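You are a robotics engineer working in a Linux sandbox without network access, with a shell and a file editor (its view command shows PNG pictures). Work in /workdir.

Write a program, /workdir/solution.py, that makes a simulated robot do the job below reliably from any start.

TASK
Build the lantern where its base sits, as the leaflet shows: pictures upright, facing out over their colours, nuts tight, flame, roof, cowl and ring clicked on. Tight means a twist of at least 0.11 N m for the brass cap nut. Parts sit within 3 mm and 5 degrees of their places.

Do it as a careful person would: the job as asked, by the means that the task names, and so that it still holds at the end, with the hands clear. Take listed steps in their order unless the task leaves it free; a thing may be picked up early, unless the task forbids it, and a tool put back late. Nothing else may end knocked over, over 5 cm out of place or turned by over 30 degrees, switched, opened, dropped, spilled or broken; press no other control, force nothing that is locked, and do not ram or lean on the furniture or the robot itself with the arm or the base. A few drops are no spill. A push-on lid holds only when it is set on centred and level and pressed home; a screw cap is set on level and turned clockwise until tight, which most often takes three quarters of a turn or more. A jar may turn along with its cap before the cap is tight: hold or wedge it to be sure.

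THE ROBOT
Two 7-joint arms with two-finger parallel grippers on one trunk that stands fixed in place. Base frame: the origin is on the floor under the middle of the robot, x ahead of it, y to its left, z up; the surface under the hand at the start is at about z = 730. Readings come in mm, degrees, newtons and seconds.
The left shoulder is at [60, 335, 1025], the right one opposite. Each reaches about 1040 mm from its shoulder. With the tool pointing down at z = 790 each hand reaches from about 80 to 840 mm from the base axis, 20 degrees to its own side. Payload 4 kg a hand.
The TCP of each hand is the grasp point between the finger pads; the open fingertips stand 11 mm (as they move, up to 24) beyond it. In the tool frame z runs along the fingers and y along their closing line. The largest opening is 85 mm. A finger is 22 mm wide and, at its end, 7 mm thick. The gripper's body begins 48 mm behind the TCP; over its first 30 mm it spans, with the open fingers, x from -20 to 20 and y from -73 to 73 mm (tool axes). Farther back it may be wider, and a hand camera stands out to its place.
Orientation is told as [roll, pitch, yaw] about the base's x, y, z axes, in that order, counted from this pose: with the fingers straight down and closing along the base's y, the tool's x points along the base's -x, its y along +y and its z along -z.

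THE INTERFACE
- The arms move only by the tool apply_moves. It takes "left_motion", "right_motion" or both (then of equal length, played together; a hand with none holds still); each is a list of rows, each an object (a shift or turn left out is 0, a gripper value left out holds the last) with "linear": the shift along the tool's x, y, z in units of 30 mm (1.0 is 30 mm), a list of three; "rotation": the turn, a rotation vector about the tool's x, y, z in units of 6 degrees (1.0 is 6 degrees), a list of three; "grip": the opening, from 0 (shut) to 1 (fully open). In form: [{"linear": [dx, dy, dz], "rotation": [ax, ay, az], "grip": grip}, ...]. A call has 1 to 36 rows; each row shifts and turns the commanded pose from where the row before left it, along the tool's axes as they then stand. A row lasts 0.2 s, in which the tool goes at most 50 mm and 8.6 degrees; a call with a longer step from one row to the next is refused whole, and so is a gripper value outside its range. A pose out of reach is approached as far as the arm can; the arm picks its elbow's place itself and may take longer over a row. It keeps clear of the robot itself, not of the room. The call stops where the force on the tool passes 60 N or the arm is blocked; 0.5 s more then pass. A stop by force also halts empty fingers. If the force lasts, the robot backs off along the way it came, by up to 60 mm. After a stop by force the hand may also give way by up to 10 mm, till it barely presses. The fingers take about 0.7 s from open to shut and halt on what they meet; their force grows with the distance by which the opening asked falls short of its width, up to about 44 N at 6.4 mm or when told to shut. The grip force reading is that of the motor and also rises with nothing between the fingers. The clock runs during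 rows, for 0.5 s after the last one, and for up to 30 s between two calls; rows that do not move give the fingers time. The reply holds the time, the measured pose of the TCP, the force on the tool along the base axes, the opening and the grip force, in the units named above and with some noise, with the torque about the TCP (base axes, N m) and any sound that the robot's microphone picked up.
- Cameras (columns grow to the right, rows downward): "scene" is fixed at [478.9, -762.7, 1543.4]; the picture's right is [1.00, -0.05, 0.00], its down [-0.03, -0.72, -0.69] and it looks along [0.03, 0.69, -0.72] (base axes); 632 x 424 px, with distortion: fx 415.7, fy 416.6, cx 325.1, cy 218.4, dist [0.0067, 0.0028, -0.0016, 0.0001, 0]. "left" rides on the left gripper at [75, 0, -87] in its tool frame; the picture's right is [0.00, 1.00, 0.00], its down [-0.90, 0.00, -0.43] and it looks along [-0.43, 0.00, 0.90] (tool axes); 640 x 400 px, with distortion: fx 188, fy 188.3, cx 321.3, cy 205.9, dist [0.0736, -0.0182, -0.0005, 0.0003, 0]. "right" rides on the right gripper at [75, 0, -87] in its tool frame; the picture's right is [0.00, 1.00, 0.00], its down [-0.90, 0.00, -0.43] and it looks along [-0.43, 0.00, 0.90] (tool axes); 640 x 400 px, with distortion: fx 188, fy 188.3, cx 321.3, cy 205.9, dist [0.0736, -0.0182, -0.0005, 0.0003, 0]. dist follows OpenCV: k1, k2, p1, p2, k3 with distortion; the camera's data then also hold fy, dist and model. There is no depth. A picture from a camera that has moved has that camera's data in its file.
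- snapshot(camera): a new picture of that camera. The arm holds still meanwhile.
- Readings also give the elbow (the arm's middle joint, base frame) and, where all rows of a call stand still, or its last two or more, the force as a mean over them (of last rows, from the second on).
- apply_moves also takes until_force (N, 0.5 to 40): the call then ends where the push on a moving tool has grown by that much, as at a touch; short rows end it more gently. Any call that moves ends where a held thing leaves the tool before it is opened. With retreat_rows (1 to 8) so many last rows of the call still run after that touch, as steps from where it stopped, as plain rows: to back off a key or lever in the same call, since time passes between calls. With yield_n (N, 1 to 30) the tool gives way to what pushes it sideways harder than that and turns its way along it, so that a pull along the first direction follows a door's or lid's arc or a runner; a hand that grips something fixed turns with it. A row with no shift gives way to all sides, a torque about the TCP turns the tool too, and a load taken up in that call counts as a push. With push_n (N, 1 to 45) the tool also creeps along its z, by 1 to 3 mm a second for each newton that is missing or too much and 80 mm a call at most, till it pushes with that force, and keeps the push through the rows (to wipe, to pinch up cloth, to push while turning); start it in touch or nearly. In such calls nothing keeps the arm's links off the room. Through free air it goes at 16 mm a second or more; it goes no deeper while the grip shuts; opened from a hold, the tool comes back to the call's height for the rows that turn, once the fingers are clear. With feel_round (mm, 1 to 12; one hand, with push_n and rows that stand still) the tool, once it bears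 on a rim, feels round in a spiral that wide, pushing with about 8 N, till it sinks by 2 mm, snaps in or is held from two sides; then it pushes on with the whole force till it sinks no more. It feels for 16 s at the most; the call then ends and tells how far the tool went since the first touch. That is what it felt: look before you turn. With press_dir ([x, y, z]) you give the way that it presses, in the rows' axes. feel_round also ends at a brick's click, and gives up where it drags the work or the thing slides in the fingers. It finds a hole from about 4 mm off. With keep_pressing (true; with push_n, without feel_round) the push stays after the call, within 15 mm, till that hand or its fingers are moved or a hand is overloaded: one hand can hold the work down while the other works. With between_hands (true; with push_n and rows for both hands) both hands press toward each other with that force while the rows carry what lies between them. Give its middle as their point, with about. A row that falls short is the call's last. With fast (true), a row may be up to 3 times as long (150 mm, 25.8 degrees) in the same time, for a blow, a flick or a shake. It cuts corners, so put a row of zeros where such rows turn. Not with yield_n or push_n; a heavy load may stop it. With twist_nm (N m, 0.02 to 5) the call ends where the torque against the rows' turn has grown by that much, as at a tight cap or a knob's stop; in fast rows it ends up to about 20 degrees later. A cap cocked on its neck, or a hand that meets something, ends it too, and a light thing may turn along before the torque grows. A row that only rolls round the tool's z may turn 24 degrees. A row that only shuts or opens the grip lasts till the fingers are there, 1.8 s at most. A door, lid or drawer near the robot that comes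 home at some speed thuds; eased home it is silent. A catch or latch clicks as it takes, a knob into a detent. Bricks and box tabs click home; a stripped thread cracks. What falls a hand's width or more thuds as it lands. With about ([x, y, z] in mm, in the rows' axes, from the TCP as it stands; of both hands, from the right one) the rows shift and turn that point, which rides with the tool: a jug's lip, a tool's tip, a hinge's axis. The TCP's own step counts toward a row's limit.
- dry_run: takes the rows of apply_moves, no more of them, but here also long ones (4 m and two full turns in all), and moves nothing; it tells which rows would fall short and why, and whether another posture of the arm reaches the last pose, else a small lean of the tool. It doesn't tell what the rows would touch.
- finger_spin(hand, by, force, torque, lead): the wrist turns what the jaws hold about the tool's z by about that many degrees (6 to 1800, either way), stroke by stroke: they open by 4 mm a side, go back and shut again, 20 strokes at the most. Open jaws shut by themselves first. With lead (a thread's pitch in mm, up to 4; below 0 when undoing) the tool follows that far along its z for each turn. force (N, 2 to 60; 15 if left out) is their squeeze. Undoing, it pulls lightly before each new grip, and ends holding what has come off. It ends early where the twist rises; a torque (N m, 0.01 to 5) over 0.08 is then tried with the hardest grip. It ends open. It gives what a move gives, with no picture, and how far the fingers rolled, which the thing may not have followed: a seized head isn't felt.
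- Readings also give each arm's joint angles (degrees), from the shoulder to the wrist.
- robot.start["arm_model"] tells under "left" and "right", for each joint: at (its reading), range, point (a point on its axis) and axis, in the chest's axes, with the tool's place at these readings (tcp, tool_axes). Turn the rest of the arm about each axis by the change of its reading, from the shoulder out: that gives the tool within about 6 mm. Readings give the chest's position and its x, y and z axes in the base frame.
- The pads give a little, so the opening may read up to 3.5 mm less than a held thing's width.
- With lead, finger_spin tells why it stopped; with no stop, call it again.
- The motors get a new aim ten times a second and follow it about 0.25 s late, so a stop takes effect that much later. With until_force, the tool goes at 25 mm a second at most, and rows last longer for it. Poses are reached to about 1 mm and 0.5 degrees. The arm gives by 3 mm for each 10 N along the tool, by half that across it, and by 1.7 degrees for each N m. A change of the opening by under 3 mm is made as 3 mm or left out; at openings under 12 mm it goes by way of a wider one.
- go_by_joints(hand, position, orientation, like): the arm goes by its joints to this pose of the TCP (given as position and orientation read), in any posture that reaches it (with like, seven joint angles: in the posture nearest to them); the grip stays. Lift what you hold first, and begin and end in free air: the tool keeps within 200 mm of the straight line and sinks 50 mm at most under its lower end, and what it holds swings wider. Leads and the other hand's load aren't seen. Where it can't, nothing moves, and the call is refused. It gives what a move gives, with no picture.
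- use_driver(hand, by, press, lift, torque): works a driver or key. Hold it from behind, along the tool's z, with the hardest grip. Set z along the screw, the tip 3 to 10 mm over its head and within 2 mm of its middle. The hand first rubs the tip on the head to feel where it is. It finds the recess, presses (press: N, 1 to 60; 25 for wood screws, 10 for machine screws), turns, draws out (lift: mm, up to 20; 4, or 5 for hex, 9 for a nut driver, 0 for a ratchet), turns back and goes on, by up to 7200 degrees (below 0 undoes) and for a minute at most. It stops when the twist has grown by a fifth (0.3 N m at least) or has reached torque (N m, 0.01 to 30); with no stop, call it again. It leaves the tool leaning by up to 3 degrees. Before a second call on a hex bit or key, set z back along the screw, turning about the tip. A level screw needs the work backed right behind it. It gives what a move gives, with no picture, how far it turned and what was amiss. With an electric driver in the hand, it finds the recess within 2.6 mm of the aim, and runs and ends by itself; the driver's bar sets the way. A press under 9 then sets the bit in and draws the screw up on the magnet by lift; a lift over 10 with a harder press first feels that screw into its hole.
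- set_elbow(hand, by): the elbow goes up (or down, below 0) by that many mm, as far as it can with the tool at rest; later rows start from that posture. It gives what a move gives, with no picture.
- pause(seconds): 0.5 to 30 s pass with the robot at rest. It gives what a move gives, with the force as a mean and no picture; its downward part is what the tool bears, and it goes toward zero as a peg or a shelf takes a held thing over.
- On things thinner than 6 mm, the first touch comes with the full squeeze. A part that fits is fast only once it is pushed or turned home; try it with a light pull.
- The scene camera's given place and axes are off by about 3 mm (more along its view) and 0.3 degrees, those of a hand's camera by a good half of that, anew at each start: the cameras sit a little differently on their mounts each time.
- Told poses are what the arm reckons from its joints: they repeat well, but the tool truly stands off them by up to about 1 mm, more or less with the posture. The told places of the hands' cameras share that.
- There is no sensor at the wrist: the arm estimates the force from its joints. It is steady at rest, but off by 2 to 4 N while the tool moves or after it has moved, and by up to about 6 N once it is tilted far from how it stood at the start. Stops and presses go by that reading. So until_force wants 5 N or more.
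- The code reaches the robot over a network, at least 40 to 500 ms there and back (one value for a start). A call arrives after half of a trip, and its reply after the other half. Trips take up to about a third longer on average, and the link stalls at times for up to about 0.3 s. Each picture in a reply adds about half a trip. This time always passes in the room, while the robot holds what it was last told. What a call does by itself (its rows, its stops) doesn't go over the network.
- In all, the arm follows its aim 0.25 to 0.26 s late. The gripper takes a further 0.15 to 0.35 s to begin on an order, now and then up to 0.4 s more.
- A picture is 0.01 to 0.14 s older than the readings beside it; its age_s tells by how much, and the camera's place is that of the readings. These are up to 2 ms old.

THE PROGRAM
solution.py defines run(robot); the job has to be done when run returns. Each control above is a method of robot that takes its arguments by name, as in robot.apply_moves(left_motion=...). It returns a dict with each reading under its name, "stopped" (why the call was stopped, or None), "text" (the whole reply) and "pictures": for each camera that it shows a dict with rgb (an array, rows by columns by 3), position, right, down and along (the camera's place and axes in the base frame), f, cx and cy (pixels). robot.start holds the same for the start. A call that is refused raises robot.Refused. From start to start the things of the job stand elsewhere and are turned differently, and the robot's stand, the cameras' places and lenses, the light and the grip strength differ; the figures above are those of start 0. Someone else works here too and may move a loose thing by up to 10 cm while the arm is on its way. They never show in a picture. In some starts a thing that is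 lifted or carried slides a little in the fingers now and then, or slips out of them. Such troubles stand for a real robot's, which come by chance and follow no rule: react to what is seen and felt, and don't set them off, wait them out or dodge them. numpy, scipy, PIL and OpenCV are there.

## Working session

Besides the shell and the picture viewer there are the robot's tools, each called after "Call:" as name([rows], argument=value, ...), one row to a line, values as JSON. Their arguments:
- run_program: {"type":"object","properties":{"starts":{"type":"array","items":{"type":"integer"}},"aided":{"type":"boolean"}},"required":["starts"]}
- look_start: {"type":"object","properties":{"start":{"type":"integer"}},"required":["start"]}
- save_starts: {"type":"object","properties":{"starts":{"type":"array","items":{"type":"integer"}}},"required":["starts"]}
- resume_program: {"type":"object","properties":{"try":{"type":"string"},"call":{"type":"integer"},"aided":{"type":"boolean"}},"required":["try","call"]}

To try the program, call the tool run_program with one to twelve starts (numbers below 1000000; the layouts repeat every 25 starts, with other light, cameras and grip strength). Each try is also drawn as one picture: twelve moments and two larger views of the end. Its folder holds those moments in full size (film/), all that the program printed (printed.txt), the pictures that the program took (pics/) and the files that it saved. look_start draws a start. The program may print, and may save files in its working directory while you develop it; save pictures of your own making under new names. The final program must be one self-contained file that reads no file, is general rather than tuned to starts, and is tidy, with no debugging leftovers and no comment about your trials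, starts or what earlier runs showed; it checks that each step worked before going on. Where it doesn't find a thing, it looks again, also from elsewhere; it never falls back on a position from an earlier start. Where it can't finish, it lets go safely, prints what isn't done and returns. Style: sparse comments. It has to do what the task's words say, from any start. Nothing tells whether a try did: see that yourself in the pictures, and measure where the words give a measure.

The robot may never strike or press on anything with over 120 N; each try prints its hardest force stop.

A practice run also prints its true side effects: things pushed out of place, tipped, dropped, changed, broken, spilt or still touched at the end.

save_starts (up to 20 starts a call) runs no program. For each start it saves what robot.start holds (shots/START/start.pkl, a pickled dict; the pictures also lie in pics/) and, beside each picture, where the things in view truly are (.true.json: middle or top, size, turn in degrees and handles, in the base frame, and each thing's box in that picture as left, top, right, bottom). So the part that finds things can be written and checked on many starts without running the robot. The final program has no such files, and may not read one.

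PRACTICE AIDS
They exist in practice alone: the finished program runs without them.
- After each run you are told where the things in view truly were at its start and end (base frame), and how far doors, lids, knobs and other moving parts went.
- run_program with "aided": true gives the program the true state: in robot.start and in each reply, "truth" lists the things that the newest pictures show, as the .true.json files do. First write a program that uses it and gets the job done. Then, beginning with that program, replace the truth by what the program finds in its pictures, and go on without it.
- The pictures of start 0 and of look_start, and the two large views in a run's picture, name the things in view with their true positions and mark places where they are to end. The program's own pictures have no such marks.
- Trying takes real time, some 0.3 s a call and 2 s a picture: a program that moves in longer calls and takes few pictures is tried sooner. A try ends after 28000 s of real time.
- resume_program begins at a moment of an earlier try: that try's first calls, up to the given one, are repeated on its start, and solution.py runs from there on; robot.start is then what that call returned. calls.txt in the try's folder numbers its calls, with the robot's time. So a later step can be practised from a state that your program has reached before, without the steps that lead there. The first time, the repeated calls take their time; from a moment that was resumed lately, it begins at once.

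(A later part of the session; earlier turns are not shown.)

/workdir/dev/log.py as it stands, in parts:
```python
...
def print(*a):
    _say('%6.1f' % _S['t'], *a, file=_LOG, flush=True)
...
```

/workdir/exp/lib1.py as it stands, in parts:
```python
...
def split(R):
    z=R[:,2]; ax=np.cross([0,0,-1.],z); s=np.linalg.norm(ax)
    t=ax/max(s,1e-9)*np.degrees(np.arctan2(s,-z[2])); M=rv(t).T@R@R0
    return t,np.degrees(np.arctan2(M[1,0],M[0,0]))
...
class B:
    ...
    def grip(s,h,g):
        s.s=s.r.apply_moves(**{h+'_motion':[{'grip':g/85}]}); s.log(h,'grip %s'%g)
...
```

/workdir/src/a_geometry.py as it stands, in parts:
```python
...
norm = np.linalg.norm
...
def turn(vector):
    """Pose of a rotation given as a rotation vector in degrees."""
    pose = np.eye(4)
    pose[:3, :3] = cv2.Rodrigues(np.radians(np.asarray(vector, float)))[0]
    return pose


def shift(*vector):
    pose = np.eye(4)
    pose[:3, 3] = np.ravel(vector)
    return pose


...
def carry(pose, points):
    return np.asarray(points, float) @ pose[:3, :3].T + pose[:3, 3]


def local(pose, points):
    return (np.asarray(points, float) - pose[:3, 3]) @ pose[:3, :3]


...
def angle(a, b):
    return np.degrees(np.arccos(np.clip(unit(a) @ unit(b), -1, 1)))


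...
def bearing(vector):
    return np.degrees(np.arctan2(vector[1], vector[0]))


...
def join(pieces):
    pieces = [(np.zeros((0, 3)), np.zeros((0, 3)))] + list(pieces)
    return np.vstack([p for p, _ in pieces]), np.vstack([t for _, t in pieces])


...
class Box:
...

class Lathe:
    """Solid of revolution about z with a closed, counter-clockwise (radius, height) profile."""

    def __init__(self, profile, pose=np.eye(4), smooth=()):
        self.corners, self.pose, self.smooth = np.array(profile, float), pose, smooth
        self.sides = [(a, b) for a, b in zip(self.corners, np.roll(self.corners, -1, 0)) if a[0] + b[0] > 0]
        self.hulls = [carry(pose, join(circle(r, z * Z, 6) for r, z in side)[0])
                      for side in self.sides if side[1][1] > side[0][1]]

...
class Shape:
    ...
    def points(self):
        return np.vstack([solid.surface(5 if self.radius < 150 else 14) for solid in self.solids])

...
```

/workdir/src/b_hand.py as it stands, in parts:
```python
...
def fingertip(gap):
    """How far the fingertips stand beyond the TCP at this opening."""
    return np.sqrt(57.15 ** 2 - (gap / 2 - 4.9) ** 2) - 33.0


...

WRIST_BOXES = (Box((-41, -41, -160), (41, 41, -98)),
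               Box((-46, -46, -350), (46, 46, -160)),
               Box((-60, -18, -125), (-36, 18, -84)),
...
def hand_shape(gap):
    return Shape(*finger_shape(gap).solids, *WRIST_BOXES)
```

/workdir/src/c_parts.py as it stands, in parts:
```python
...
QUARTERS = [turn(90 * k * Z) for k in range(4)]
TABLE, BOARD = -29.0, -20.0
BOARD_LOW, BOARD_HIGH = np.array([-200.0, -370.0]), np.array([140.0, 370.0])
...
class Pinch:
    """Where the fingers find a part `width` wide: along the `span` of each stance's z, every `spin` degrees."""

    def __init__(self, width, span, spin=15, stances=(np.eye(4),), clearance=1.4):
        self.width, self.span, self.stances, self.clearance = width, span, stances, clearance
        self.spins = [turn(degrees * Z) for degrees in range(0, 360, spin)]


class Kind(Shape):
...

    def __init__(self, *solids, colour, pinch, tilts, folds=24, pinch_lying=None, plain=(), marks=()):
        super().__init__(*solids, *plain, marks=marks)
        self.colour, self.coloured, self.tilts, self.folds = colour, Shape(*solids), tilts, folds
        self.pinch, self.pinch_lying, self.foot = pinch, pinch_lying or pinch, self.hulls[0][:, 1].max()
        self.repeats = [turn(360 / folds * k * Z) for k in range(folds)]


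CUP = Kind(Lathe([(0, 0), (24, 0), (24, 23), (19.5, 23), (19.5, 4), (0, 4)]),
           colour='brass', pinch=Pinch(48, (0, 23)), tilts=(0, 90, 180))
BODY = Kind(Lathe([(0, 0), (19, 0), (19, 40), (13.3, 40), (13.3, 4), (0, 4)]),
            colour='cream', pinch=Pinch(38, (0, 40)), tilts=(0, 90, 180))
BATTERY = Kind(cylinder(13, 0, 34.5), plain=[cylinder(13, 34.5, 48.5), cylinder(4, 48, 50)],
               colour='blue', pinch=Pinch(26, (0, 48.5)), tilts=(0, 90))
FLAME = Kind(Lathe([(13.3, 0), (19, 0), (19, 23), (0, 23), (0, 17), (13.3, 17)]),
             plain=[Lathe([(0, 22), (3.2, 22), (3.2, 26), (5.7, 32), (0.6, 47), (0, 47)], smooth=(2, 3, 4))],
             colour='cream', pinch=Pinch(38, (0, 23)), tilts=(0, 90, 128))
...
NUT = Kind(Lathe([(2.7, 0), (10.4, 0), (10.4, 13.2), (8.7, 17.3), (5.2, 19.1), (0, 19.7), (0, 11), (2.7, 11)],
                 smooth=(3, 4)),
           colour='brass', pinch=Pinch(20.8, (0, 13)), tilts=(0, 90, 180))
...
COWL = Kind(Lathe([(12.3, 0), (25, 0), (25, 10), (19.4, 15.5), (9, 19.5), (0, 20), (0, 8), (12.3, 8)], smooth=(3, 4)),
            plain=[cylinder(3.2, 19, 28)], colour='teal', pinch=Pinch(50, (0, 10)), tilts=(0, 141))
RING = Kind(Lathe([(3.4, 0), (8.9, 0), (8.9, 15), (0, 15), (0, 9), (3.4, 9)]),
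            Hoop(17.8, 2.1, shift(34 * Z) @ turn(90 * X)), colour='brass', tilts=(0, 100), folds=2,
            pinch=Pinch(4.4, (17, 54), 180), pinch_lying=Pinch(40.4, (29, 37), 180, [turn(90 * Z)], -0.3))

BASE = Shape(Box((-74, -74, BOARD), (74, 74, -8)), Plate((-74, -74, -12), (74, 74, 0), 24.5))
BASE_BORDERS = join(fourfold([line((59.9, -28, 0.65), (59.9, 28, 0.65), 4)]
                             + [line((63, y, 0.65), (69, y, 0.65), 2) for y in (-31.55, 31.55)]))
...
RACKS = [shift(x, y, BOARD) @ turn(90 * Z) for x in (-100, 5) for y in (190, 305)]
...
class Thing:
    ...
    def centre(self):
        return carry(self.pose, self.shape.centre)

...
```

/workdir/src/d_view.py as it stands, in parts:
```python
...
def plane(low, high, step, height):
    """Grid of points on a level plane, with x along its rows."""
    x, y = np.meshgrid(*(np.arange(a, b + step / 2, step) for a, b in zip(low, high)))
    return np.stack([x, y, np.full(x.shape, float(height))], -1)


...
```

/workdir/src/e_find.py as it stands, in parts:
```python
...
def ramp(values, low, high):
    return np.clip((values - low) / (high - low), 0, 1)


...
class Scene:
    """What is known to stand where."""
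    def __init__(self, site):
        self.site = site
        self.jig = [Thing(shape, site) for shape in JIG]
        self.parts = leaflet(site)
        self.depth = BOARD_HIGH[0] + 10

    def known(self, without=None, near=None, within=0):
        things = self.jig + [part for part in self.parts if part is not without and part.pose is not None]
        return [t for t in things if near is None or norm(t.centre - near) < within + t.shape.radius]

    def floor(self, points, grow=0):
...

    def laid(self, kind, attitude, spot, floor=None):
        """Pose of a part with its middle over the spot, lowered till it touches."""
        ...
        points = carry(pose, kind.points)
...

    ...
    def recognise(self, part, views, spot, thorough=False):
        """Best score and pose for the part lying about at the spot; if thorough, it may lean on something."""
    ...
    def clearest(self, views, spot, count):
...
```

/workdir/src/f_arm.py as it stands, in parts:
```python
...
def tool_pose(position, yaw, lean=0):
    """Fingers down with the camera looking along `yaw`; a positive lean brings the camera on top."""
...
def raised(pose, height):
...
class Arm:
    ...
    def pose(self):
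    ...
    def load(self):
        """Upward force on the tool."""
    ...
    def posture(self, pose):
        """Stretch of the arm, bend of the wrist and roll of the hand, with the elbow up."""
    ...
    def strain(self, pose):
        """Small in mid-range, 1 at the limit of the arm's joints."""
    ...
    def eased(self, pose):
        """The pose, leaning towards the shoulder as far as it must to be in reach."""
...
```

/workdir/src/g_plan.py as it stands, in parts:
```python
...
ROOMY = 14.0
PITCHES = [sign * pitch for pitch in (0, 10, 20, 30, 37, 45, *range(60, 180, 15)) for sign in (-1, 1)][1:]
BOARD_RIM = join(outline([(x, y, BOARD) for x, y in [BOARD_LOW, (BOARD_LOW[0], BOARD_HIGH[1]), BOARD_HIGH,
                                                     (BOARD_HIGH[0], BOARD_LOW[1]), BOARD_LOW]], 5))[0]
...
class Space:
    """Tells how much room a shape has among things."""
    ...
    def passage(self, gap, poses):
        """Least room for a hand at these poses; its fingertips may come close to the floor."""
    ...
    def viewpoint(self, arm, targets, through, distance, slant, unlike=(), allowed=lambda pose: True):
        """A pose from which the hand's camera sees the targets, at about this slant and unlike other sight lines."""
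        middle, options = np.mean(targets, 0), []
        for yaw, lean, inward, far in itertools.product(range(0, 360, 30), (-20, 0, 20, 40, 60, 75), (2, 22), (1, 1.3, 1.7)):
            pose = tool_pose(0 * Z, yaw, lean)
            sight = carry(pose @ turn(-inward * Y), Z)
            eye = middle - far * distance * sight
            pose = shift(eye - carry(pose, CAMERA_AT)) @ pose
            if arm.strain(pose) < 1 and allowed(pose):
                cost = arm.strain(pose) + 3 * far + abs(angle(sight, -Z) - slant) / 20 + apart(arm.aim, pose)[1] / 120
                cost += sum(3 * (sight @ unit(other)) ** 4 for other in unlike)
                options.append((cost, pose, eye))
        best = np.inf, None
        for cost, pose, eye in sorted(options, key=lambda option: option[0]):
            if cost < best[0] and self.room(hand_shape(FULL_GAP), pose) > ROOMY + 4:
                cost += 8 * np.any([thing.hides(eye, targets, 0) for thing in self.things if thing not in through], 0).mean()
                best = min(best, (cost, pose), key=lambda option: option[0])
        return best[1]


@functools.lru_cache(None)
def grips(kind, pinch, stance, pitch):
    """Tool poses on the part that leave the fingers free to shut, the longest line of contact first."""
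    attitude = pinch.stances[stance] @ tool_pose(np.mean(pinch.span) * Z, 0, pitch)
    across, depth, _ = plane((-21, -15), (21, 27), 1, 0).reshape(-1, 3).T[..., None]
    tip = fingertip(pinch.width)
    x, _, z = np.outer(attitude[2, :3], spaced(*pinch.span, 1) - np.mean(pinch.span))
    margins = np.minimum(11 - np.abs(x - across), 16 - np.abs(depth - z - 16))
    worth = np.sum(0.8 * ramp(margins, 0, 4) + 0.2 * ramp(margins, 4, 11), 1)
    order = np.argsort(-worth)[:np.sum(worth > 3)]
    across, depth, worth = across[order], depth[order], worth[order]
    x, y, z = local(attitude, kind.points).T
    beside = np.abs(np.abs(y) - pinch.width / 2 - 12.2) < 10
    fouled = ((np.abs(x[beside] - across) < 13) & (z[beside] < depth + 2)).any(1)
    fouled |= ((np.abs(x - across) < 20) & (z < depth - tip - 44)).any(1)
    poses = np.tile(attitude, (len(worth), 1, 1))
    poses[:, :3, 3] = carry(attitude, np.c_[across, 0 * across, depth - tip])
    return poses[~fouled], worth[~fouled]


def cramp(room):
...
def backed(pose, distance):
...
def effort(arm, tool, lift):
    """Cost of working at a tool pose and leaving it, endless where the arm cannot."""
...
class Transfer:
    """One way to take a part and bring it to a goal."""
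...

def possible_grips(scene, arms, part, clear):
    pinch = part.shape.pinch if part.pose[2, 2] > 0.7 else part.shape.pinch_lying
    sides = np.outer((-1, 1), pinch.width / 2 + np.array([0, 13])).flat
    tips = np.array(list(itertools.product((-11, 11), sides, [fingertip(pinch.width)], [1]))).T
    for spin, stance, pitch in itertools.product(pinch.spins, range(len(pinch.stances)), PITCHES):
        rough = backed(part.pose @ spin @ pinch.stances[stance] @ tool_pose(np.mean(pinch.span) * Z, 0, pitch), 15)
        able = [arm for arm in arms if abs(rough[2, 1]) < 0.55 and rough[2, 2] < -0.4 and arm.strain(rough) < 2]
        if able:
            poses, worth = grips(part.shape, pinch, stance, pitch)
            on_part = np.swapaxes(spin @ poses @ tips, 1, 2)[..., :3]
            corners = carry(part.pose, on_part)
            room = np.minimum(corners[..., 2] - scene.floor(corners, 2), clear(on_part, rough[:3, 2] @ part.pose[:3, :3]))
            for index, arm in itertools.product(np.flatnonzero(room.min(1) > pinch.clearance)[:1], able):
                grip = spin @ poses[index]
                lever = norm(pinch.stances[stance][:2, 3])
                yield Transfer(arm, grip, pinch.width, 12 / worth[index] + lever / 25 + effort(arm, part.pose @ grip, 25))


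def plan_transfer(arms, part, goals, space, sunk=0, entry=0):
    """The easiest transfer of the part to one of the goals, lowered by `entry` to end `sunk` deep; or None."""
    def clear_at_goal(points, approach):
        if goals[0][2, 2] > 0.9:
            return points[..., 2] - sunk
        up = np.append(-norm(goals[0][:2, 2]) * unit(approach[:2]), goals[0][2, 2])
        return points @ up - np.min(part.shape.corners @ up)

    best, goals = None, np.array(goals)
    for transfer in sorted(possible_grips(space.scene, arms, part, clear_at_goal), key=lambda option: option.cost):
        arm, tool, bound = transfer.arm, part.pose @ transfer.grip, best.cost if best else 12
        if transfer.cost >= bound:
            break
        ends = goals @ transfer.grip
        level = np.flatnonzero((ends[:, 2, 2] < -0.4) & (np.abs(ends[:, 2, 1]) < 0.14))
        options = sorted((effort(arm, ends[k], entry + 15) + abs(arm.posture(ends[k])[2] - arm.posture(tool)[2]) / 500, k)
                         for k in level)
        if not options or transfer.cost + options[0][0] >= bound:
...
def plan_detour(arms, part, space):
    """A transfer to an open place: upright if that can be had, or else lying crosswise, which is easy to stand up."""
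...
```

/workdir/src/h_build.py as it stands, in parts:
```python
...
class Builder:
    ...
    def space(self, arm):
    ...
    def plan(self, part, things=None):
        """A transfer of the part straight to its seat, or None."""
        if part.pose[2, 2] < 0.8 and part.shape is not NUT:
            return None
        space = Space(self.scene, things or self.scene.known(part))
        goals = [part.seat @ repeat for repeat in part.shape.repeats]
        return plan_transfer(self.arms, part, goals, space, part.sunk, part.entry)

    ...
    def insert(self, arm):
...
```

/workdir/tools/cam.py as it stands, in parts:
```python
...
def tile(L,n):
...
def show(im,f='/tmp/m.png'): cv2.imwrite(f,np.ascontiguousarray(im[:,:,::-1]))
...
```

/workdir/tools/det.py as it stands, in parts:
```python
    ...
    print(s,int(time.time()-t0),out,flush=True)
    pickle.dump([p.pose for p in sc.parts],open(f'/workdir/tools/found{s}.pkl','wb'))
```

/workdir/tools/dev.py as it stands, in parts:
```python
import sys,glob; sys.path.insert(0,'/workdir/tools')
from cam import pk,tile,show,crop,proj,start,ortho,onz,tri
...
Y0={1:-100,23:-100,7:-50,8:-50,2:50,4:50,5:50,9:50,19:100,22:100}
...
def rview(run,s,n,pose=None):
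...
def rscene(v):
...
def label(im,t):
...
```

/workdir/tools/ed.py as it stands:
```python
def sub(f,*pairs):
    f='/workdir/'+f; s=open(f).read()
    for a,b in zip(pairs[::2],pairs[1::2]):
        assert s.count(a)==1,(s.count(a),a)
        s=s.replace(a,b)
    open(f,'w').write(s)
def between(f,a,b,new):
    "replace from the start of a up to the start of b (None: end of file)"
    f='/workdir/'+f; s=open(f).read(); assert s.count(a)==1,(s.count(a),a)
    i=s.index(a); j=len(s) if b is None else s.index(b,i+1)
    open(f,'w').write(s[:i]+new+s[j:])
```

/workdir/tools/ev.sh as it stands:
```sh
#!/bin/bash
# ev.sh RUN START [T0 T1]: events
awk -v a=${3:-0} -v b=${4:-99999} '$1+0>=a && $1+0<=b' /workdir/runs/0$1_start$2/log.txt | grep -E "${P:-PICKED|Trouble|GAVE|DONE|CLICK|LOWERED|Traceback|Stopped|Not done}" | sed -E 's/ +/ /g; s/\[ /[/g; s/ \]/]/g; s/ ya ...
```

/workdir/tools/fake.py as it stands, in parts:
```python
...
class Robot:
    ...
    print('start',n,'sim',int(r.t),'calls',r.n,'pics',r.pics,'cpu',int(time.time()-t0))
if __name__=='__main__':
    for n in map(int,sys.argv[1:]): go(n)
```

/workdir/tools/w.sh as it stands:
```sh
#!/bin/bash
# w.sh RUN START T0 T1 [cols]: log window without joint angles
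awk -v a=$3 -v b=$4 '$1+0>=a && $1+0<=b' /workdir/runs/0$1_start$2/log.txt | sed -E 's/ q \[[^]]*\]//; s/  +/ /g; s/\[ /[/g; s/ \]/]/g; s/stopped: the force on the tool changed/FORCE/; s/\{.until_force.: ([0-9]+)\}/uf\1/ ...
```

View /tmp/m.png

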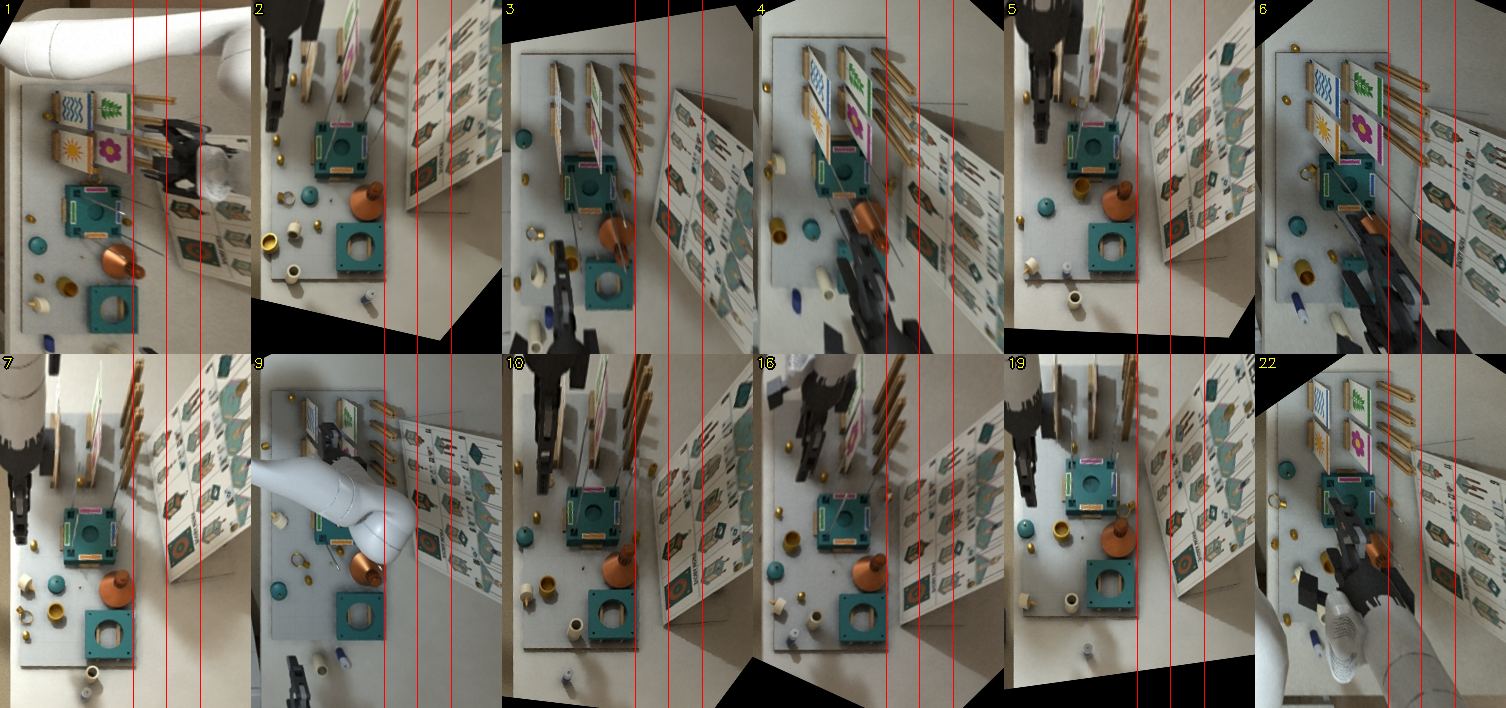

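```bash
cd /workdir && for s in 7 13; do awk '$1+0>=100 && $1+0<=220' runs/014_start$s/log.txt | grep -E "recognise|LOCATED|  fit|Trouble" | sed -E 's/ +/ /g' | cut -c1-160 | tail -12| head -8; done; tools/w.sh 14 13 155 166 160
```

```text
 137.0 recognise cap nut [21, 22, 23] [633.4 84.7 748. ] score 0.70 [633. 84.6 747.6] tilt 0 cpu 1
 137.0 LOCATED cap nut [633. 84.6 747.6] cpu 4 TRUE-est [-0. 0.4 1.4] tilt 0/0.3 yaw 27.0
 149.7 fit NUT [24] sup 0.00 d [0. 0. 0.] rot [0. 0. 0.] -> [633.1 84.7 737.7] t0.3@-131 off
 149.7 Trouble: the cap nut has moved.
 169.9 recognise cap nut [25, 26, 27] [633. 84.6 747.6] score 0.71 [633.7 85.1 746.7] tilt 0 cpu 1
 169.9 LOCATED cap nut [633.7 85.1 746.7] cpu 4 TRUE-est [-0.7 -0.1 2.3] tilt 0/0.2 yaw 27.0
 181.7 fit NUT [28] sup 0.00 d [0. 0. 0.] rot [0. 0. 0.] -> [633.8 85.1 736.8] t0.2@117 off
 181.7 Trouble: the cap nut has moved.
 145.1 recognise cap nut [21, 22, 23] [701. 98.3 748.3] score 0.70 [701.1 98. 749.3] tilt 0 cpu 1
 145.1 LOCATED cap nut [701.1 98. 749.3] cpu 3 TRUE-est [-0.1 0. -0.3] tilt 0/0.4 yaw -154.0
 156.2 fit NUT [24] sup 0.44 d [-0.3 0.2 -0. ] rot [-0. 0.1 -0. ] -> [700.8 98.2 739.4] t0.4@12 off
 165.7 Trouble: the fingers missed the cap nut.
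 188.5 recognise cap nut [25, 26, 27] [700.9 98.2 749.3] score 0.12 [689.8 90.4 748.9] tilt 90 cpu 1
 188.5 recognise cap nut [25, 26, 27] [700.9 98.2 749.3] {'thorough': True} score 0.15 [693.9 88.1 751.1] tilt 74 cpu 5
 188.5 recognise cap nut [27, 26, 25] [730.3 141.1 749. ] score 0.63 [731.3 141.7 748.9] tilt 0 cpu 1
 207.7 recognise cap nut [28, 29, 30] [731.3 141.7 748.9] score 0.59 [731.5 141.4 748.3] tilt 0 cpu 1
 156.2 l move 23 [694.7 98.9 814.8] [0.5 9.5 165.2] F [0.5 0. 0.4] g 39.3 0.0
 156.2 fit NUT [24] sup 0.44 d [-0.3 0.2 -0.] rot [-0. 0.1 -0.] -> [700.8 98.2 739.4] t0.4@12 off
 157.4 l pick 1 [696.9 98.3 800.4] [0.5 9.5 165.2] F [1.2 -0.1 0.2] g 39.3 0.0
 159.3 l pick 4 uf7 [701.4 96.6 768.9] [0.5 9.4 165.2] F [2.3 1.2 -0.1] g 39.3 0.0
 160.3 l pick 1 [701.7 96.5 765.1] [0.5 9.4 165.2] F [1.5 1.2 -0.3] g 39.3 0.0
 161.4 l pick 2 [704. 97.9 765.8] [0. 9.5 165.1] F [1.7 1.2 -0.7] g 39.3 0.0
 162.8 l pick 1 [704. 97.9 765.7] [0. 9.5 165.1] F [1.8 1. -0.6] g 0.0 35.3
 164.3 l pick 1 [704. 98. 765.8] [0. 9.5 165.1] F [1.8 1.1 -0.7] g 38.8 0.0
 165.7 l pick 4 [695.8 99.8 815.3] [0. 9.5 165.2] F [0.6 1.1 0.1] g 38.8 0.1
 165.7 Trouble: the fingers missed the cap nut.
```

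```bash
cd /workdir && tools/w.sh 14 13 272 330 210 | grep -v -E "insert 2 .* g [0-9. ]+$|held" | sed -E 's/ \[[-0-9. ]+\] F/ F/'; tools/ev.sh 14 13 410 600 | tail -7
```

```text
 272.9 l lower 2 uf7 [712.1 -78.2 918.1] F [1.5 -0.7 2.4] g 20.4 48.5
 272.9 LOWERED cap nut proud 0.1 TRUE-est [-206.7 -76.8 -150.8] tilt 0/0.2 yaw -156.0
 275.1 l caught 4 [711.4 -77.6 920.8] F [2.3 -1.3 0.4] g 20.4 49.1
 276.4 l caught 3 [712.4 -78.3 917.9] F [3.8 -1.6 3.] g 20.4 48.9
 276.4 CAUGHT False
 277.4 SIGHT cap nut part [713.5 -78. 894.3] t0.7@0 seat [715.7 -80. 890.] t0.0@0 yaw -75.1/-74.9 TRUE-est [-0.6 -1. 0.8] tilt 1/0.7 yaw -92.0
 279.5 l insert 1 uf7 [711.2 -76.9 923.] F [-1. 1.8 -6.3] g 20.4 49.0
 280.3 l insert 1 [711.5 -77.2 922.9] F [-0.3 1.5 -4.4] g 20.4 48.7
 286.6 l lower 8 uf7 [713.2 -78.2 926.4] F [1.5 1.3 1.4] g 20.4 48.7 stopped in row 7 (left hand): the force on the tool changed by as much as was asked; the commanded pose now lies on the row'
 286.6 LOWERED cap nut proud 8.3 TRUE-est [0. 0.2 0.9] tilt 3/0.5 yaw -95.0
 304.0 l insert 2 {'push_n': 8, 'feel_round': 3} [715.6 -79.5 924.9] F [1.6 -1.7 7.8] g 20.1 49.1 the left tool went since the first touch: [0.9, -0.3, -1.0]
 305.9 l lower 6 uf7 [717.1 -81. 923.7] F [2.2 -1.7 12.7] g 20.1 49.0
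 306.9 l lower 2 uf7 [718.4 -82.2 923.1] F [2.3 -1.2 16.8] g 20.1 48.7
 308.6 l lower 5 uf7 [718.3 -82.1 922.9] F [1.3 -1. 22.4] g 20.1 48.8
 308.6 LOWERED cap nut proud 5.0 TRUE-est [-0.6 -0.5 1.2] tilt 0/2.7 yaw -99.0
 308.6 SIGHT cap nut part [722.5 -84.5 895.2] t2.7@144 seat [715.4 -79.8 889.9] t0.0@0 yaw -76.2/-74.9 TRUE-est [-0.2 -0.8 1.] tilt 0/2.7 yaw -99.0
 311.4 l lower 5 uf7 [718.7 -82.6 922.3] F [-1.1 0.6 26.8] g 20.1 48.5
 317.2 r move 22 [416.9 -445.5 996.5] F [0.9 2. 0.] g 85.2 0.2
 318.3 l lift 2 uf12 [718.5 -82.1 921.8] F [0.7 -0.4 21.7] g 20.1 49.0
 319.5 l lift 3 [716.5 -79.9 922.8] F [1.7 -1.1 5.2] g 20.1 48.4
 320.6 l lift 2 uf12 [715.6 -78.8 923.4] F [0.6 -1.7 2.7] g 20.1 48.6
 322.6 l lift 3 [716.9 -76.8 944.8] F [1.9 1.7 -3.3] g 20.1 48.5
 328.1 l move 19 [555.8 84.8 806.3] F [2.2 0.1 -0.2] g 19.6 48.5
 444.7 LOWERED cap nut proud -5.8 T [0.2 -1. 0.9] tilt 7/0.3
 459.1 LOWERED cap nut proud -0.5 T [0.9 -1.2 0.7] tilt 5/0.3
 473.9 LOWERED cap nut proud -2.0 T [0.3 -0.6 1.3] tilt 9/0.0
 488.9 LOWERED cap nut proud -1.6 T [-1.3 -0.1 9.9] tilt 13/0.0
 505.2 LOWERED cap nut proud -1.6 T [-1.3 -0.9 6.8] tilt 5/0.4
 508.7 Trouble: the cap nut does not go home.
 508.7 GAVE UP cap nut the cap nut could not be fitted
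```

```bash
cd /workdir && cat > /tmp/e.py <<'EOF'
import sys; sys.path.insert(0,'/workdir/tools')
from ed import *
sub('src/a_geometry.py', "class Lathe:", '''class Drum(Box):
    """The cylinder about z that fills a box, for quick distances."""

    def distance(self, points):
        x, y, z = np.moveaxis(local(self.pose, points), -1, 0)
        return np.maximum(np.hypot(x, y) - self.half[0], np.abs(z) - self.half[2])


class Lathe:''')
sub('src/b_hand.py', "(Box((-41, -41, -160), (41, 41, -98)),\n               Box((-46", "(Drum((-42, -42, -160), (42, 42, -98)),\n               Drum((-46")
sub('src/e_find.py', "self.depth = BOARD_HIGH[0] + 10", "self.depth = BOARD_HIGH[0] + 30")
sub('src/g_plan.py', "(1, 1.3, 1.7)", "(1, 1.3, 1.7, 2.3)", "0.8 * ramp(margins, 0, 4) + 0.2 * ramp(margins, 4, 11)", "0.7 * ramp(margins, 0, 4) + 0.3 * ramp(margins, 4, 9)")
sub('src/h_build.py', "if part.pose[2, 2] < 0.8 and part.shape is not NUT:", "if part.pose[2, 2] < 0.8:")
EOF
python /tmp/e.py; cat > /tmp/t.py <<'EOF'
import sys; sys.path.insert(0,'/workdir/tools')
from dev import *
for s in 0,11:
    v=next(v for v in (rview(13,s,n) for n in range(21,40)) if 'survey' not in v.d['tag']); sc=rscene(v); r=sc.parts[-1]
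    vs=[rview(13,s,n) for n in range(3,21)]; r.pose=sc.recognise(r,sc.clearest(vs,r.centre,3),r.centre)[1]
    pickle.dump([p.pose for p in sc.parts],open(f'tools/found{s}.pkl','wb'))
L=[]
for s in range(25):
    site=shift(660,-25+Y0.get(s,0),759); sc=Scene(site); im=np.full((215,330,3),225,np.uint8)
    def px(P): return np.round(np.c_[(site[1,3]+420-P[:,1])/3,(1020-P[:,0])/3]*8).astype(np.int32)
    cv2.fillConvexPoly(im,cv2.convexHull(px(carry(site,BOARD_RIM))),(190,190,190),shift=3)
    for p,q in zip(sc.parts,pickle.load(open(f'tools/found{s}.pkl','rb'))): p.pose=q
    for t in sc.known():
        col={NUT:(200,120,0),RING:(255,0,0),CUP:(230,200,0),BATTERY:(0,0,255),FLAME:(255,255,255),BODY:(255,180,220),COWL:(0,160,0)}.get(t.shape,(90,90,90))
        for h in t.shape.hulls: cv2.fillConvexPoly(im,cv2.convexHull(px(carry(t.pose,h))),col,cv2.LINE_AA,3)
    L.append(label(im[50:],str(s)))
show(tile(L,5))
EOF
python /tmp/t.py
```

```text
(no output)
```

View /tmp/m.png

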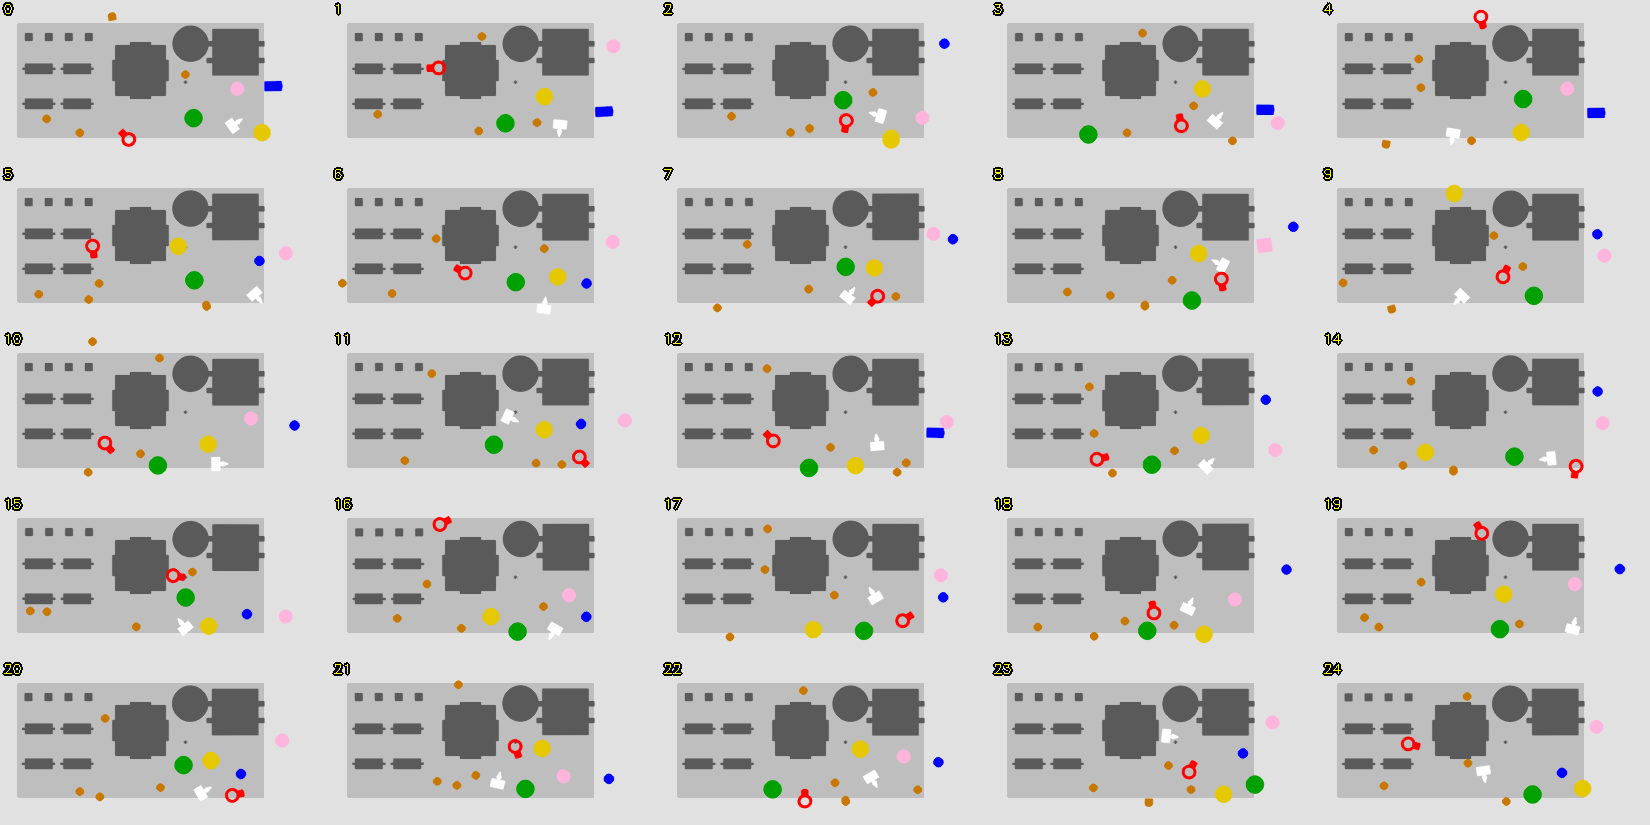

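```bash
cd /workdir && cat > /tmp/e.py <<'EOF'
import sys; sys.path.insert(0,'/workdir/tools')
from ed import *
sub('src/c_parts.py', "pinch_lying=None, plain", "pinches_lying=(), plain",
"self.pinch, self.pinch_lying, self.foot = pinch, pinch_lying or pinch, self", "self.pinch, self.pinches_lying, self.foot = pinch, pinches_lying or [pinch], self",
"pinch=Pinch(4.4, (17, 54), 180), pinch_lying=Pinch(40.4, (29, 37), 180, [turn(90 * Z)], -0.3))",
"""pinch=Pinch(4.4, (17, 54), 180),
            pinches_lying=[Pinch(40.4, (29, 37), 180, [turn(90 * Z)], -0.3), Pinch(17.8, (0, 15)),
                           Pinch(53.9, (-3, 3), 180, [shift(27 * Z) @ turn(90 * X) @ turn(90 * Y) @ flip
                                                      for flip in QUARTERS[::2]], -0.3)])""")
between('src/g_plan.py', "def possible_grips(", "    for spin, stance, pitch in", '''def possible_grips(scene, arms, part, pinch, clear):
    sides = np.outer((-1, 1), pinch.width / 2 + np.array([0, 13])).flat
    tips = np.array(list(itertools.product((-11, 11), sides, [fingertip(pinch.width)], [1]))).T
''')
sub('src/g_plan.py', "    for transfer in sorted(possible_grips(space.scene, arms, part, clear_at_goal), key=lambda option: option.cost):",
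"""    pinches = [part.shape.pinch] if part.pose[2, 2] > 0.7 else part.shape.pinches_lying
    transfers = [option for pinch in pinches for option in possible_grips(space.scene, arms, part, pinch, clear_at_goal)]
    for transfer in sorted(transfers, key=lambda option: option.cost):""")
EOF
python /tmp/e.py
cat > tools/pl.py <<'EOF'
"""pl.py STARTS: for each loose part the cheapest first transfer at stages 0, 4, 8 and when due"""
import sys,time; sys.path.insert(0,'/workdir/tools')
from fake import *
def setup(s):
    b=Builder(Robot(s)); sc=b.scene=Scene(shift(660,-25+Y0.get(s,0),759)); poses=pickle.load(open(f'/workdir/tools/found{s}.pkl','rb'))
    for p,q in zip(sc.parts,poses):
        p.pose=q; sc.depth=max(sc.depth,local(sc.site,p.centre)[0]+p.shape.radius+20 if p.shape.radius<40 else 0)
    for p,k in zip(sc.parts[8:12],(2,1,0,3)): p.pose=poses[sc.parts.index(p)]=sc.site@RACKS[k]
    return b,sc,poses
def stage(sc,poses,k):
    for i,p in enumerate(sc.parts): p.pose=p.seat if i<k else poses[i]
def one(b,p):
    t=b.plan(p)
    if t: return t,'S%.1f'%t.cost
    t=plan_detour(b.arms,p,Space(b.scene,b.scene.known(p)))
    return t,('%s%.1f(%d)'%('U' if t.goal[2,2]>.9 else 'L',t.cost,t.width) if t else '--')
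if __name__=='__main__':
  for s in map(int,sys.argv[1:]):
    b,sc,poses=setup(s); out=''; t0=time.time()
    for i,p in enumerate(sc.parts):
        stage(sc,poses,i); t,txt=one(b,p)
        if not t or t.cost>5.5:
            early=[]
            for k in (0,4,8):
                if k<i and len(p.shape.tilts)>1: stage(sc,poses,k); early.append(one(b,p)[1])
            out+=' | %s%s %s: %s'%(p.name.split()[-1],np.round(local(sc.site,p.centre)[:2]).astype(int),' '.join(early),txt)
        elif txt[0]=='L':
            for _ in range(3):
                if t and txt.split()[-1][0]!='S': p.pose=t.goal; t,x=one(b,p); txt+=' '+x
            if 'L' in txt[1:] or '--' in txt: out+=' | %s chain %s'%(p.name,txt)
    print(s,int(time.time()-t0),out,flush=True)
EOF
cat > tools/all.sh <<'EOF'
#!/bin/bash
# all.sh TOOL [starts]: run a tool over starts on both cores
cd /workdir; t=$1; shift; echo ${@:-$(seq 0 24)} | OMP_NUM_THREADS=1 xargs -n1 -P2 python tools/$t.py | sort -s -n -k1,1
EOF
chmod +x tools/all.sh; time tools/all.sh pl
```

```text
0 20  | nut[162  85] -- -- --: -- | ring[-202   40] U6.4(40) U6.4(40) U6.4(40): U6.1(40)
1 37  | top[-174 -268] U6.5(38): U6.0(38) | nut[102 -34] S2.9 S2.9 --: --
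2 25 
3 39  | nut[112 -36] -- -- --: -- | ring[-159 -151] U7.3(40) U7.3(40) U7.8(40): U7.9(40)
4 19  | cap nut chain L2.5(20) L1.1(20) L1.1(20) L1.1(20) | ring[154 -63] -- -- --: --
5 21 
6 27  | ring[-109   22] -- -- --: --
7 20 
8 17 
9 31  | cap nut chain L3.1(20) L1.1(20) L1.1(20) L1.1(20)
10 25  | cap nut chain L4.5(20) L1.1(20) L1.1(20) L1.1(20) | nut[127 -57] S3.0 S3.0 S3.3: S5.7
11 19  | ring chain L1.7(17) L1.0(17) L1.0(17) L1.0(17)
12 10  | ring[-116   86] U6.7(40) U6.7(40) U6.7(40): U6.6(40)
13 20 
14 22  | ring chain L1.5(17) L1.0(17) L1.0(17) L1.0(17)
15 20  | ring chain L1.4(17) L1.0(17) L1.0(17) L1.0(17)
16 22  | ring[126  86] -- -- L3.8(17): U8.0(40)
17 22 
18 24  | ring[-136  -69] L1.9(17) L2.2(17) L2.2(17): U7.6(40)
19 20  | ring[103 -61] -- -- --: --
20 22 
21 26  | nut[137  36] S3.2 S3.2 S3.3: -- | ring chain L1.1(17) L1.0(17) L1.0(17) L1.0(17)
22 25  | nut[120  -9] S2.8 S2.8 S2.8: --
23 17  | cap nut chain L2.5(20) L1.0(20) L1.0(20) L1.0(20) | cowl[-162 -374] S6.2 S6.2 S6.2: S6.2 | ring[-119 -179] U6.3(40) U6.1(40) U6.1(40): U6.1(40)
24 57  | nut[102 -20] -- -- --: --
real	5m37.469s
user	10m18.604s
sys	0m4.298s
```

```bash
cd /workdir && cat > tools/why.py <<'EOF'
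"""why.py START PART STAGE [CHAIN]"""
import sys; sys.path.insert(0,'/workdir/tools')
from pl import *
s,i,k,*c=map(int,sys.argv[1:]); b,sc,poses=setup(s); stage(sc,poses,k)
p=sc.parts[i] if i>=0 else max(sc.parts[13:17],key=lambda p:p.centre[0] if i==-1 else -p.pose[2,2])
for _ in range(sum(c)): p.pose=one(b,p)[0].goal
print(p.name,p.centre,p.pose[:3,2]); sp=Space(sc,sc.known(p)); R=[]
for pinch in [p.shape.pinch] if p.pose[2,2]>.7 else p.shape.pinches_lying:
    for t in possible_grips(sc,b.arms,p,pinch,(lambda P,a:P[...,2]) if c else (lambda P,a:P[...,2]*0+9)):
        T=p.pose@t.grip
        if c and t.grip[2,2]>-.4: continue
        H=hand_shape(round(t.width+9)); P=local(T,sp.points); d=np.array([x.distance(P) for x in H.solids]); a,j=np.unravel_index(d.argmin(),d.shape)
        R.append((-min(d.min(),8)+min(t.cost,12)/3,'%s w%d cost %.1f lean %2.0f cam@%4.0f post %s room %.1f/%.1f solid %d at %s'%(t.arm.side[0],t.width,t.cost,angle(T[:3,2],-Z),bearing(T[:3,0]),np.round(t.arm.posture(T)),d.min(),sp.passage(t.width+9,[T]+[t.arm.eased(q) for d in (15,30,50) for q in (backed(T,d),raised(T,d))]),a,np.round(local(sc.site,sp.points[j])))))
print(len(R))
for r in sorted(R)[:int(os.environ.get('N',4))]: print('  ',r[1])
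EOF
python tools/why.py 4 -2 13 1; python tools/why.py 11 19 19 1; for a in "0 -1 13" "3 -1 0" "24 -1 0" "4 19 0" "4 19 19" "19 19 0" "19 19 19" "6 19 0"; do N=3 python tools/why.py $a; done
```

```text
cap nut [520.  115.  749.4] [0. 1. 0.]
0
ring [ 550.   -245.    745.69] [ 0.42  0.89 -0.17]
10
   l w40 cost 4.3 lean 40 cam@-115 post [697.  66. -99.] room -17.0/-17.0 solid 15 at [-55. -64. 149.]
   r w40 cost 4.4 lean 40 cam@-115 post [ 646.   88. -149.] room -17.0/-17.0 solid 15 at [-55. -64. 149.]
   r w40 cost 3.7 lean 40 cam@  65 post [646.  88.  31.] room -23.0/-23.0 solid 17 at [-60. -65.  84.]
   l w40 cost 4.3 lean 40 cam@  65 post [697.  66.  81.] room -23.0/-23.0 solid 17 at [-60. -65.  84.]
cap nut [821.63  60.33 739.5 ] [0.98 0.18 0.01]
14
   l w20 cost inf lean 16 cam@  10 post [732.  73.  36.] room -1.0/-1.0 solid 16 at [65. 65. 99.]
   l w20 cost 1.9 lean 31 cam@  10 post [671.  40.  56.] room -20.3/-20.3 solid 14 at [ 65.  65. 108.]
   r w20 cost 2.3 lean 31 cam@  10 post [702.  42. -30.] room -20.3/-20.3 solid 14 at [ 65.  65. 108.]
cap nut [772.11 -61.17 748.15] [-0.  0.  1.]
183
   l w20 cost inf lean 20 cam@ -75 post [743.  80. -53.] room 5.8/3.6 solid 12 at [ 56. -53.  52.]
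   r w20 cost 2.9 lean 10 cam@-120 post [ 726.   75. -137.] room 0.6/0.6 solid 14 at [ 58. -55. 136.]
   r w20 cost 2.9 lean 10 cam@  60 post [726.  75.  43.] room 0.6/0.6 solid 14 at [ 58. -55. 136.]
cap nut [762.11 -44.93 748.62] [-0.   -0.01  1.  ]
190
   r w20 cost 2.7 lean 10 cam@ -15 post [723.  73. -41.] room 3.1/0.9 solid 1 at [ 56. -53. 102.]
   r w20 cost 2.7 lean 10 cam@ 165 post [723.  73. 139.] room 3.1/0.9 solid 1 at [ 56. -53. 102.]
   l w20 cost inf lean 10 cam@ -15 post [751.  84.  15.] room 3.1/-0.1 solid 1 at [ 56. -53. 102.]
ring [814.28 -37.55 741.47] [ 0.92  0.21 -0.32]
35
   r w17 cost inf lean 11 cam@  13 post [732.  76. -10.] room 4.2/4.2 solid 8 at [140. -87. -20.]
   l w17 cost 4.3 lean 43 cam@ 177 post [ 715.   59. -116.] room -6.6/-6.6 solid 7 at [  95. -144.   41.]
   l w17 cost 4.3 lean 43 cam@  -3 post [715.  59.  64.] room -6.6/-6.6 solid 13 at [  95. -144.   41.]
ring [814.28 -37.55 741.47] [ 0.92  0.21 -0.32]
35
   r w17 cost inf lean 11 cam@  13 post [732.  76. -10.] room -3.8/-3.8 solid 16 at [ 68. -68. 118.]
   l w17 cost 4.3 lean 43 cam@ 177 post [ 715.   59. -116.] room -8.6/-8.6 solid 1 at [ 65. -65.  70.]
   l w17 cost 4.3 lean 43 cam@  -3 post [715.  59.  64.] room -8.6/-8.6 solid 1 at [ 65. -65.  70.]
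ring [762.74  14.3  745.64] [-0.88 -0.45 -0.18]
32
   l w17 cost inf lean 15 cam@  23 post [744.  87.  42.] room 7.1/2.6 solid 16 at [ 57. -54.  97.]
   l w17 cost inf lean 10 cam@  27 post [749.  88.  54.] room -2.1/-2.1 solid 14 at [ 58. -55. 136.]
   r w17 cost inf lean 10 cam@  27 post [747.  83.   1.] room -2.1/-2.1 solid 14 at [ 58. -55. 136.]
ring [762.74  14.3  745.64] [-0.88 -0.45 -0.18]
32
   r w40 cost 4.3 lean 63 cam@-153 post [508.  43.  -1.] room -6.6/-21.0 solid 13 at [  5. -56.  39.]
   l w40 cost 5.1 lean 63 cam@-153 post [646.  60. -52.] room -6.6/-21.0 solid 13 at [  5. -56.  39.]
   l w40 cost 5.3 lean 63 cam@  27 post [646.  60. 128.] room -6.6/-6.6 solid 7 at [  5. -56.  39.]
ring [550.7   -2.91 745.5 ] [-0.49 -0.85 -0.18]
63
   l w17 cost 3.1 lean 16 cam@-124 post [ 510.   25. -103.] room 1.5/1.5 solid 2 at [-83.  30.  -8.]
   l w17 cost 3.1 lean 16 cam@  56 post [510.  25.  77.] room 1.5/1.5 solid 8 at [-83.  30.  -8.]
   r w17 cost 3.1 lean 16 cam@  56 post [609.  56.   3.] room 1.5/1.5 solid 8 at [-83.  30.  -8.]
```

```bash
cd /workdir && cat > /tmp/e.py <<'EOF'
import sys; sys.path.insert(0,'/workdir/tools')
from ed import *
sub('src/g_plan.py', "PITCHES = [sign * pitch for pitch in (0, 10, 20, 30, 37, 45, *range(60, 180, 15)) for sign in (-1, 1)][1:]\n", "")
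sub('src/c_parts.py', "spin=15,", "spin=10,", "tilts, folds=24,", "tilts, folds=36,")
between('src/g_plan.py', "def possible_grips(", None, '''def possible_grips(scene, arms, part, pinch, clear):
    """Grips whose fingertips keep off the floor here and, as `clear` tells, off what lies under the goal."""
    tip = fingertip(pinch.width)
    tips = np.transpose([(x, side * (pinch.width / 2 + out), tip - back, 1) for x in (-11, 11) for side in (-1, 1)
                         for out, back in [(0, 0), (12, 0), (18, 8)]])
    for spin, stance, pitch in itertools.product(pinch.spins, range(len(pinch.stances)), range(-180, 180, 3)):
        rough = backed(part.pose @ spin @ attitude_on(pinch, stance, pitch), 15)
        able = [arm for arm in arms if abs(rough[2, 1]) < 0.55 and rough[2, 2] < -0.4 and arm.strain(rough) < 2]
        if able:
            poses, worth = grips(part.shape, pinch, stance, pitch)
            on_part = np.swapaxes(spin @ poses @ tips, 1, 2)[..., :3]
            corners = carry(part.pose, on_part)
            room = np.minimum(corners[..., 2] - scene.floor(corners, 2), clear(on_part, rough[:3, 2] @ part.pose[:3, :3]))
            for index, arm in itertools.product(np.flatnonzero(room.min(1) > pinch.clearance)[:1], able):
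                grip = spin @ poses[index]
                lever = norm(pinch.stances[stance][:2, 3])
                yield Transfer(arm, grip, pinch.width, 12 / worth[index] + lever / 25 + effort(arm, part.pose @ grip, 25))


def plan_transfer(arms, part, goals, space, sunk=0, entry=0):
    """The easiest transfer of the part to one of the goals, lowered by `entry` to end `sunk` deep; or None."""
    upright = goals[0][2, 2] > 0.9

    def clear_at_goal(points, approach):
        if upright:
            return points[..., 2] - sunk
        up = goals[np.argmin(goals[:, 2, :3] @ approach), 2, :3]
        return points @ up - np.min(part.shape.corners @ up) - sunk

    best, goals = None, np.array(goals)
    pinches = [part.shape.pinch] if part.pose[2, 2] > 0.7 else part.shape.pinches_lying
    transfers = [option for pinch in pinches for option in possible_grips(space.scene, arms, part, pinch, clear_at_goal)]
    for transfer in sorted(transfers, key=lambda option: option.cost):
        arm, tool, bound = transfer.arm, part.pose @ transfer.grip, best.cost if best else 12
        if transfer.cost >= bound:
            break
        if space.passage(transfer.width + 8, [tool]) < 1:
            continue
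        ends = goals @ transfer.grip
        level = np.flatnonzero((ends[:, 2, 2] < -0.4) & (np.abs(ends[:, 2, 1]) < np.abs(ends[:, 2, 1]).min() + 0.05))
        options = sorted((effort(arm, ends[k], entry + 15) + abs(arm.posture(ends[k])[2] - arm.posture(tool)[2]) / 500, k)
                         for k in level)
        if not options or transfer.cost + options[0][0] >= bound:
            continue
        way = [tool] + [arm.eased(pose) for d in (15, 30, 45) for pose in (backed(tool, d), raised(tool, d))]
        cramped, transfer.opening = min((cramp(space.passage(transfer.width + spare, way)) + cost, transfer.width + spare)
                                        for spare, cost in [(18, 0), (8, 0.5)])
        transfer.cost, taking = bound, transfer.cost + cramped
        for cost, k in options:
            if taking + cost < transfer.cost:
                way = [backed(ends[k], d) for d in (0, 15, 35)] + [raised(ends[k], d) for d in np.arange(10, entry + 30, 15)]
                cost += taking + cramp(space.passage(transfer.width + 10, way)) / 4
                if cost < transfer.cost:
                    transfer.cost, transfer.goal, best = cost, goals[k], transfer
    return best


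def free_spots(space, near):
    """The most open places on either half of the board, away from tall things above all."""
    spots = []
    for side in -1, 1:
        grid = carry(space.scene.site, plane((BOARD_LOW[0] + 55, 0), (30, 320), 12, BOARD).reshape(-1, 3) * (1, side, 1))
        offsets = space.points[space.points[:, 2] > grid[0, 2] + 2][::6] - grid[:, None]
        gaps = norm(offsets[..., :2], axis=2)
        worth = (4 * np.minimum(gaps.min(1), 60) + np.minimum((gaps - offsets[..., 2]).min(1), 75)
                 - norm(grid - near, axis=1) / 20)
        for _ in range(2):
            index = np.argmax(worth)
            spots += [grid[index]] * int(gaps[index].min() > 38)
            worth[norm(grid - grid[index], axis=1) < 60] = -np.inf
    return spots


def plan_detour(arms, part, space):
    """A transfer to an open place: upright if that is easy, or else lying crosswise, which is easy to stand up."""
    kind, spots, options = part.shape, free_spots(space, part.centre), [(np.inf, None)]
    upright = [turn(yaw * Z) for yaw in range(0, 360, 30)]
    crosswise = [turn(yaw * Z) @ turn(tilt * X) @ repeat for yaw in (-25, 0, 25, 155, 180, 205)
                 for tilt in kind.tilts[1:2] for repeat in kind.repeats]
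    for attitudes, drop, bother in (upright, 0, 0), (upright, 3.5, 1.2), (crosswise, 1.5, 4.5 + 2 * part.detours):
        if attitudes and spots and bother + 1 < options[0][0]:
            poses = [space.scene.laid(kind, attitude, spots[0]) for attitude in attitudes]
            goals = [shift(spot - spots[0] + drop * Z) @ pose for spot in spots for pose in poses]
            if transfer := plan_transfer(arms, part, goals, space, -drop):
                options = sorted(options + [(transfer.cost + bother, transfer)], key=lambda option: option[0])
    return options[0][1]
''')
sub('src/g_plan.py', "@functools.lru_cache(None)\ndef grips(", '''@functools.lru_cache(None)
def attitude_on(pinch, stance, pitch):
    return pinch.stances[stance] @ tool_pose(np.mean(pinch.span) * Z, 0, pitch)


@functools.lru_cache(None)
def grips(''', "attitude = pinch.stances[stance] @ tool_pose(np.mean(pinch.span) * Z, 0, pitch)\n    across", "attitude = attitude_on(pinch, stance, pitch)\n    across")
EOF
python /tmp/e.py; time tools/all.sh pl 0 3 4 6 19 24 10 11; OMP_NUM_THREADS=1 python -m cProfile -s cumtime tools/pl.py 4 | grep -E "g_plan|f_arm|a_geo|e_find" | head -14 | cut -c1-110
```

```text
Still running in the background as job /tmp/bash_jobs.1000/5dad3dbf42ce (pid 5820).
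```

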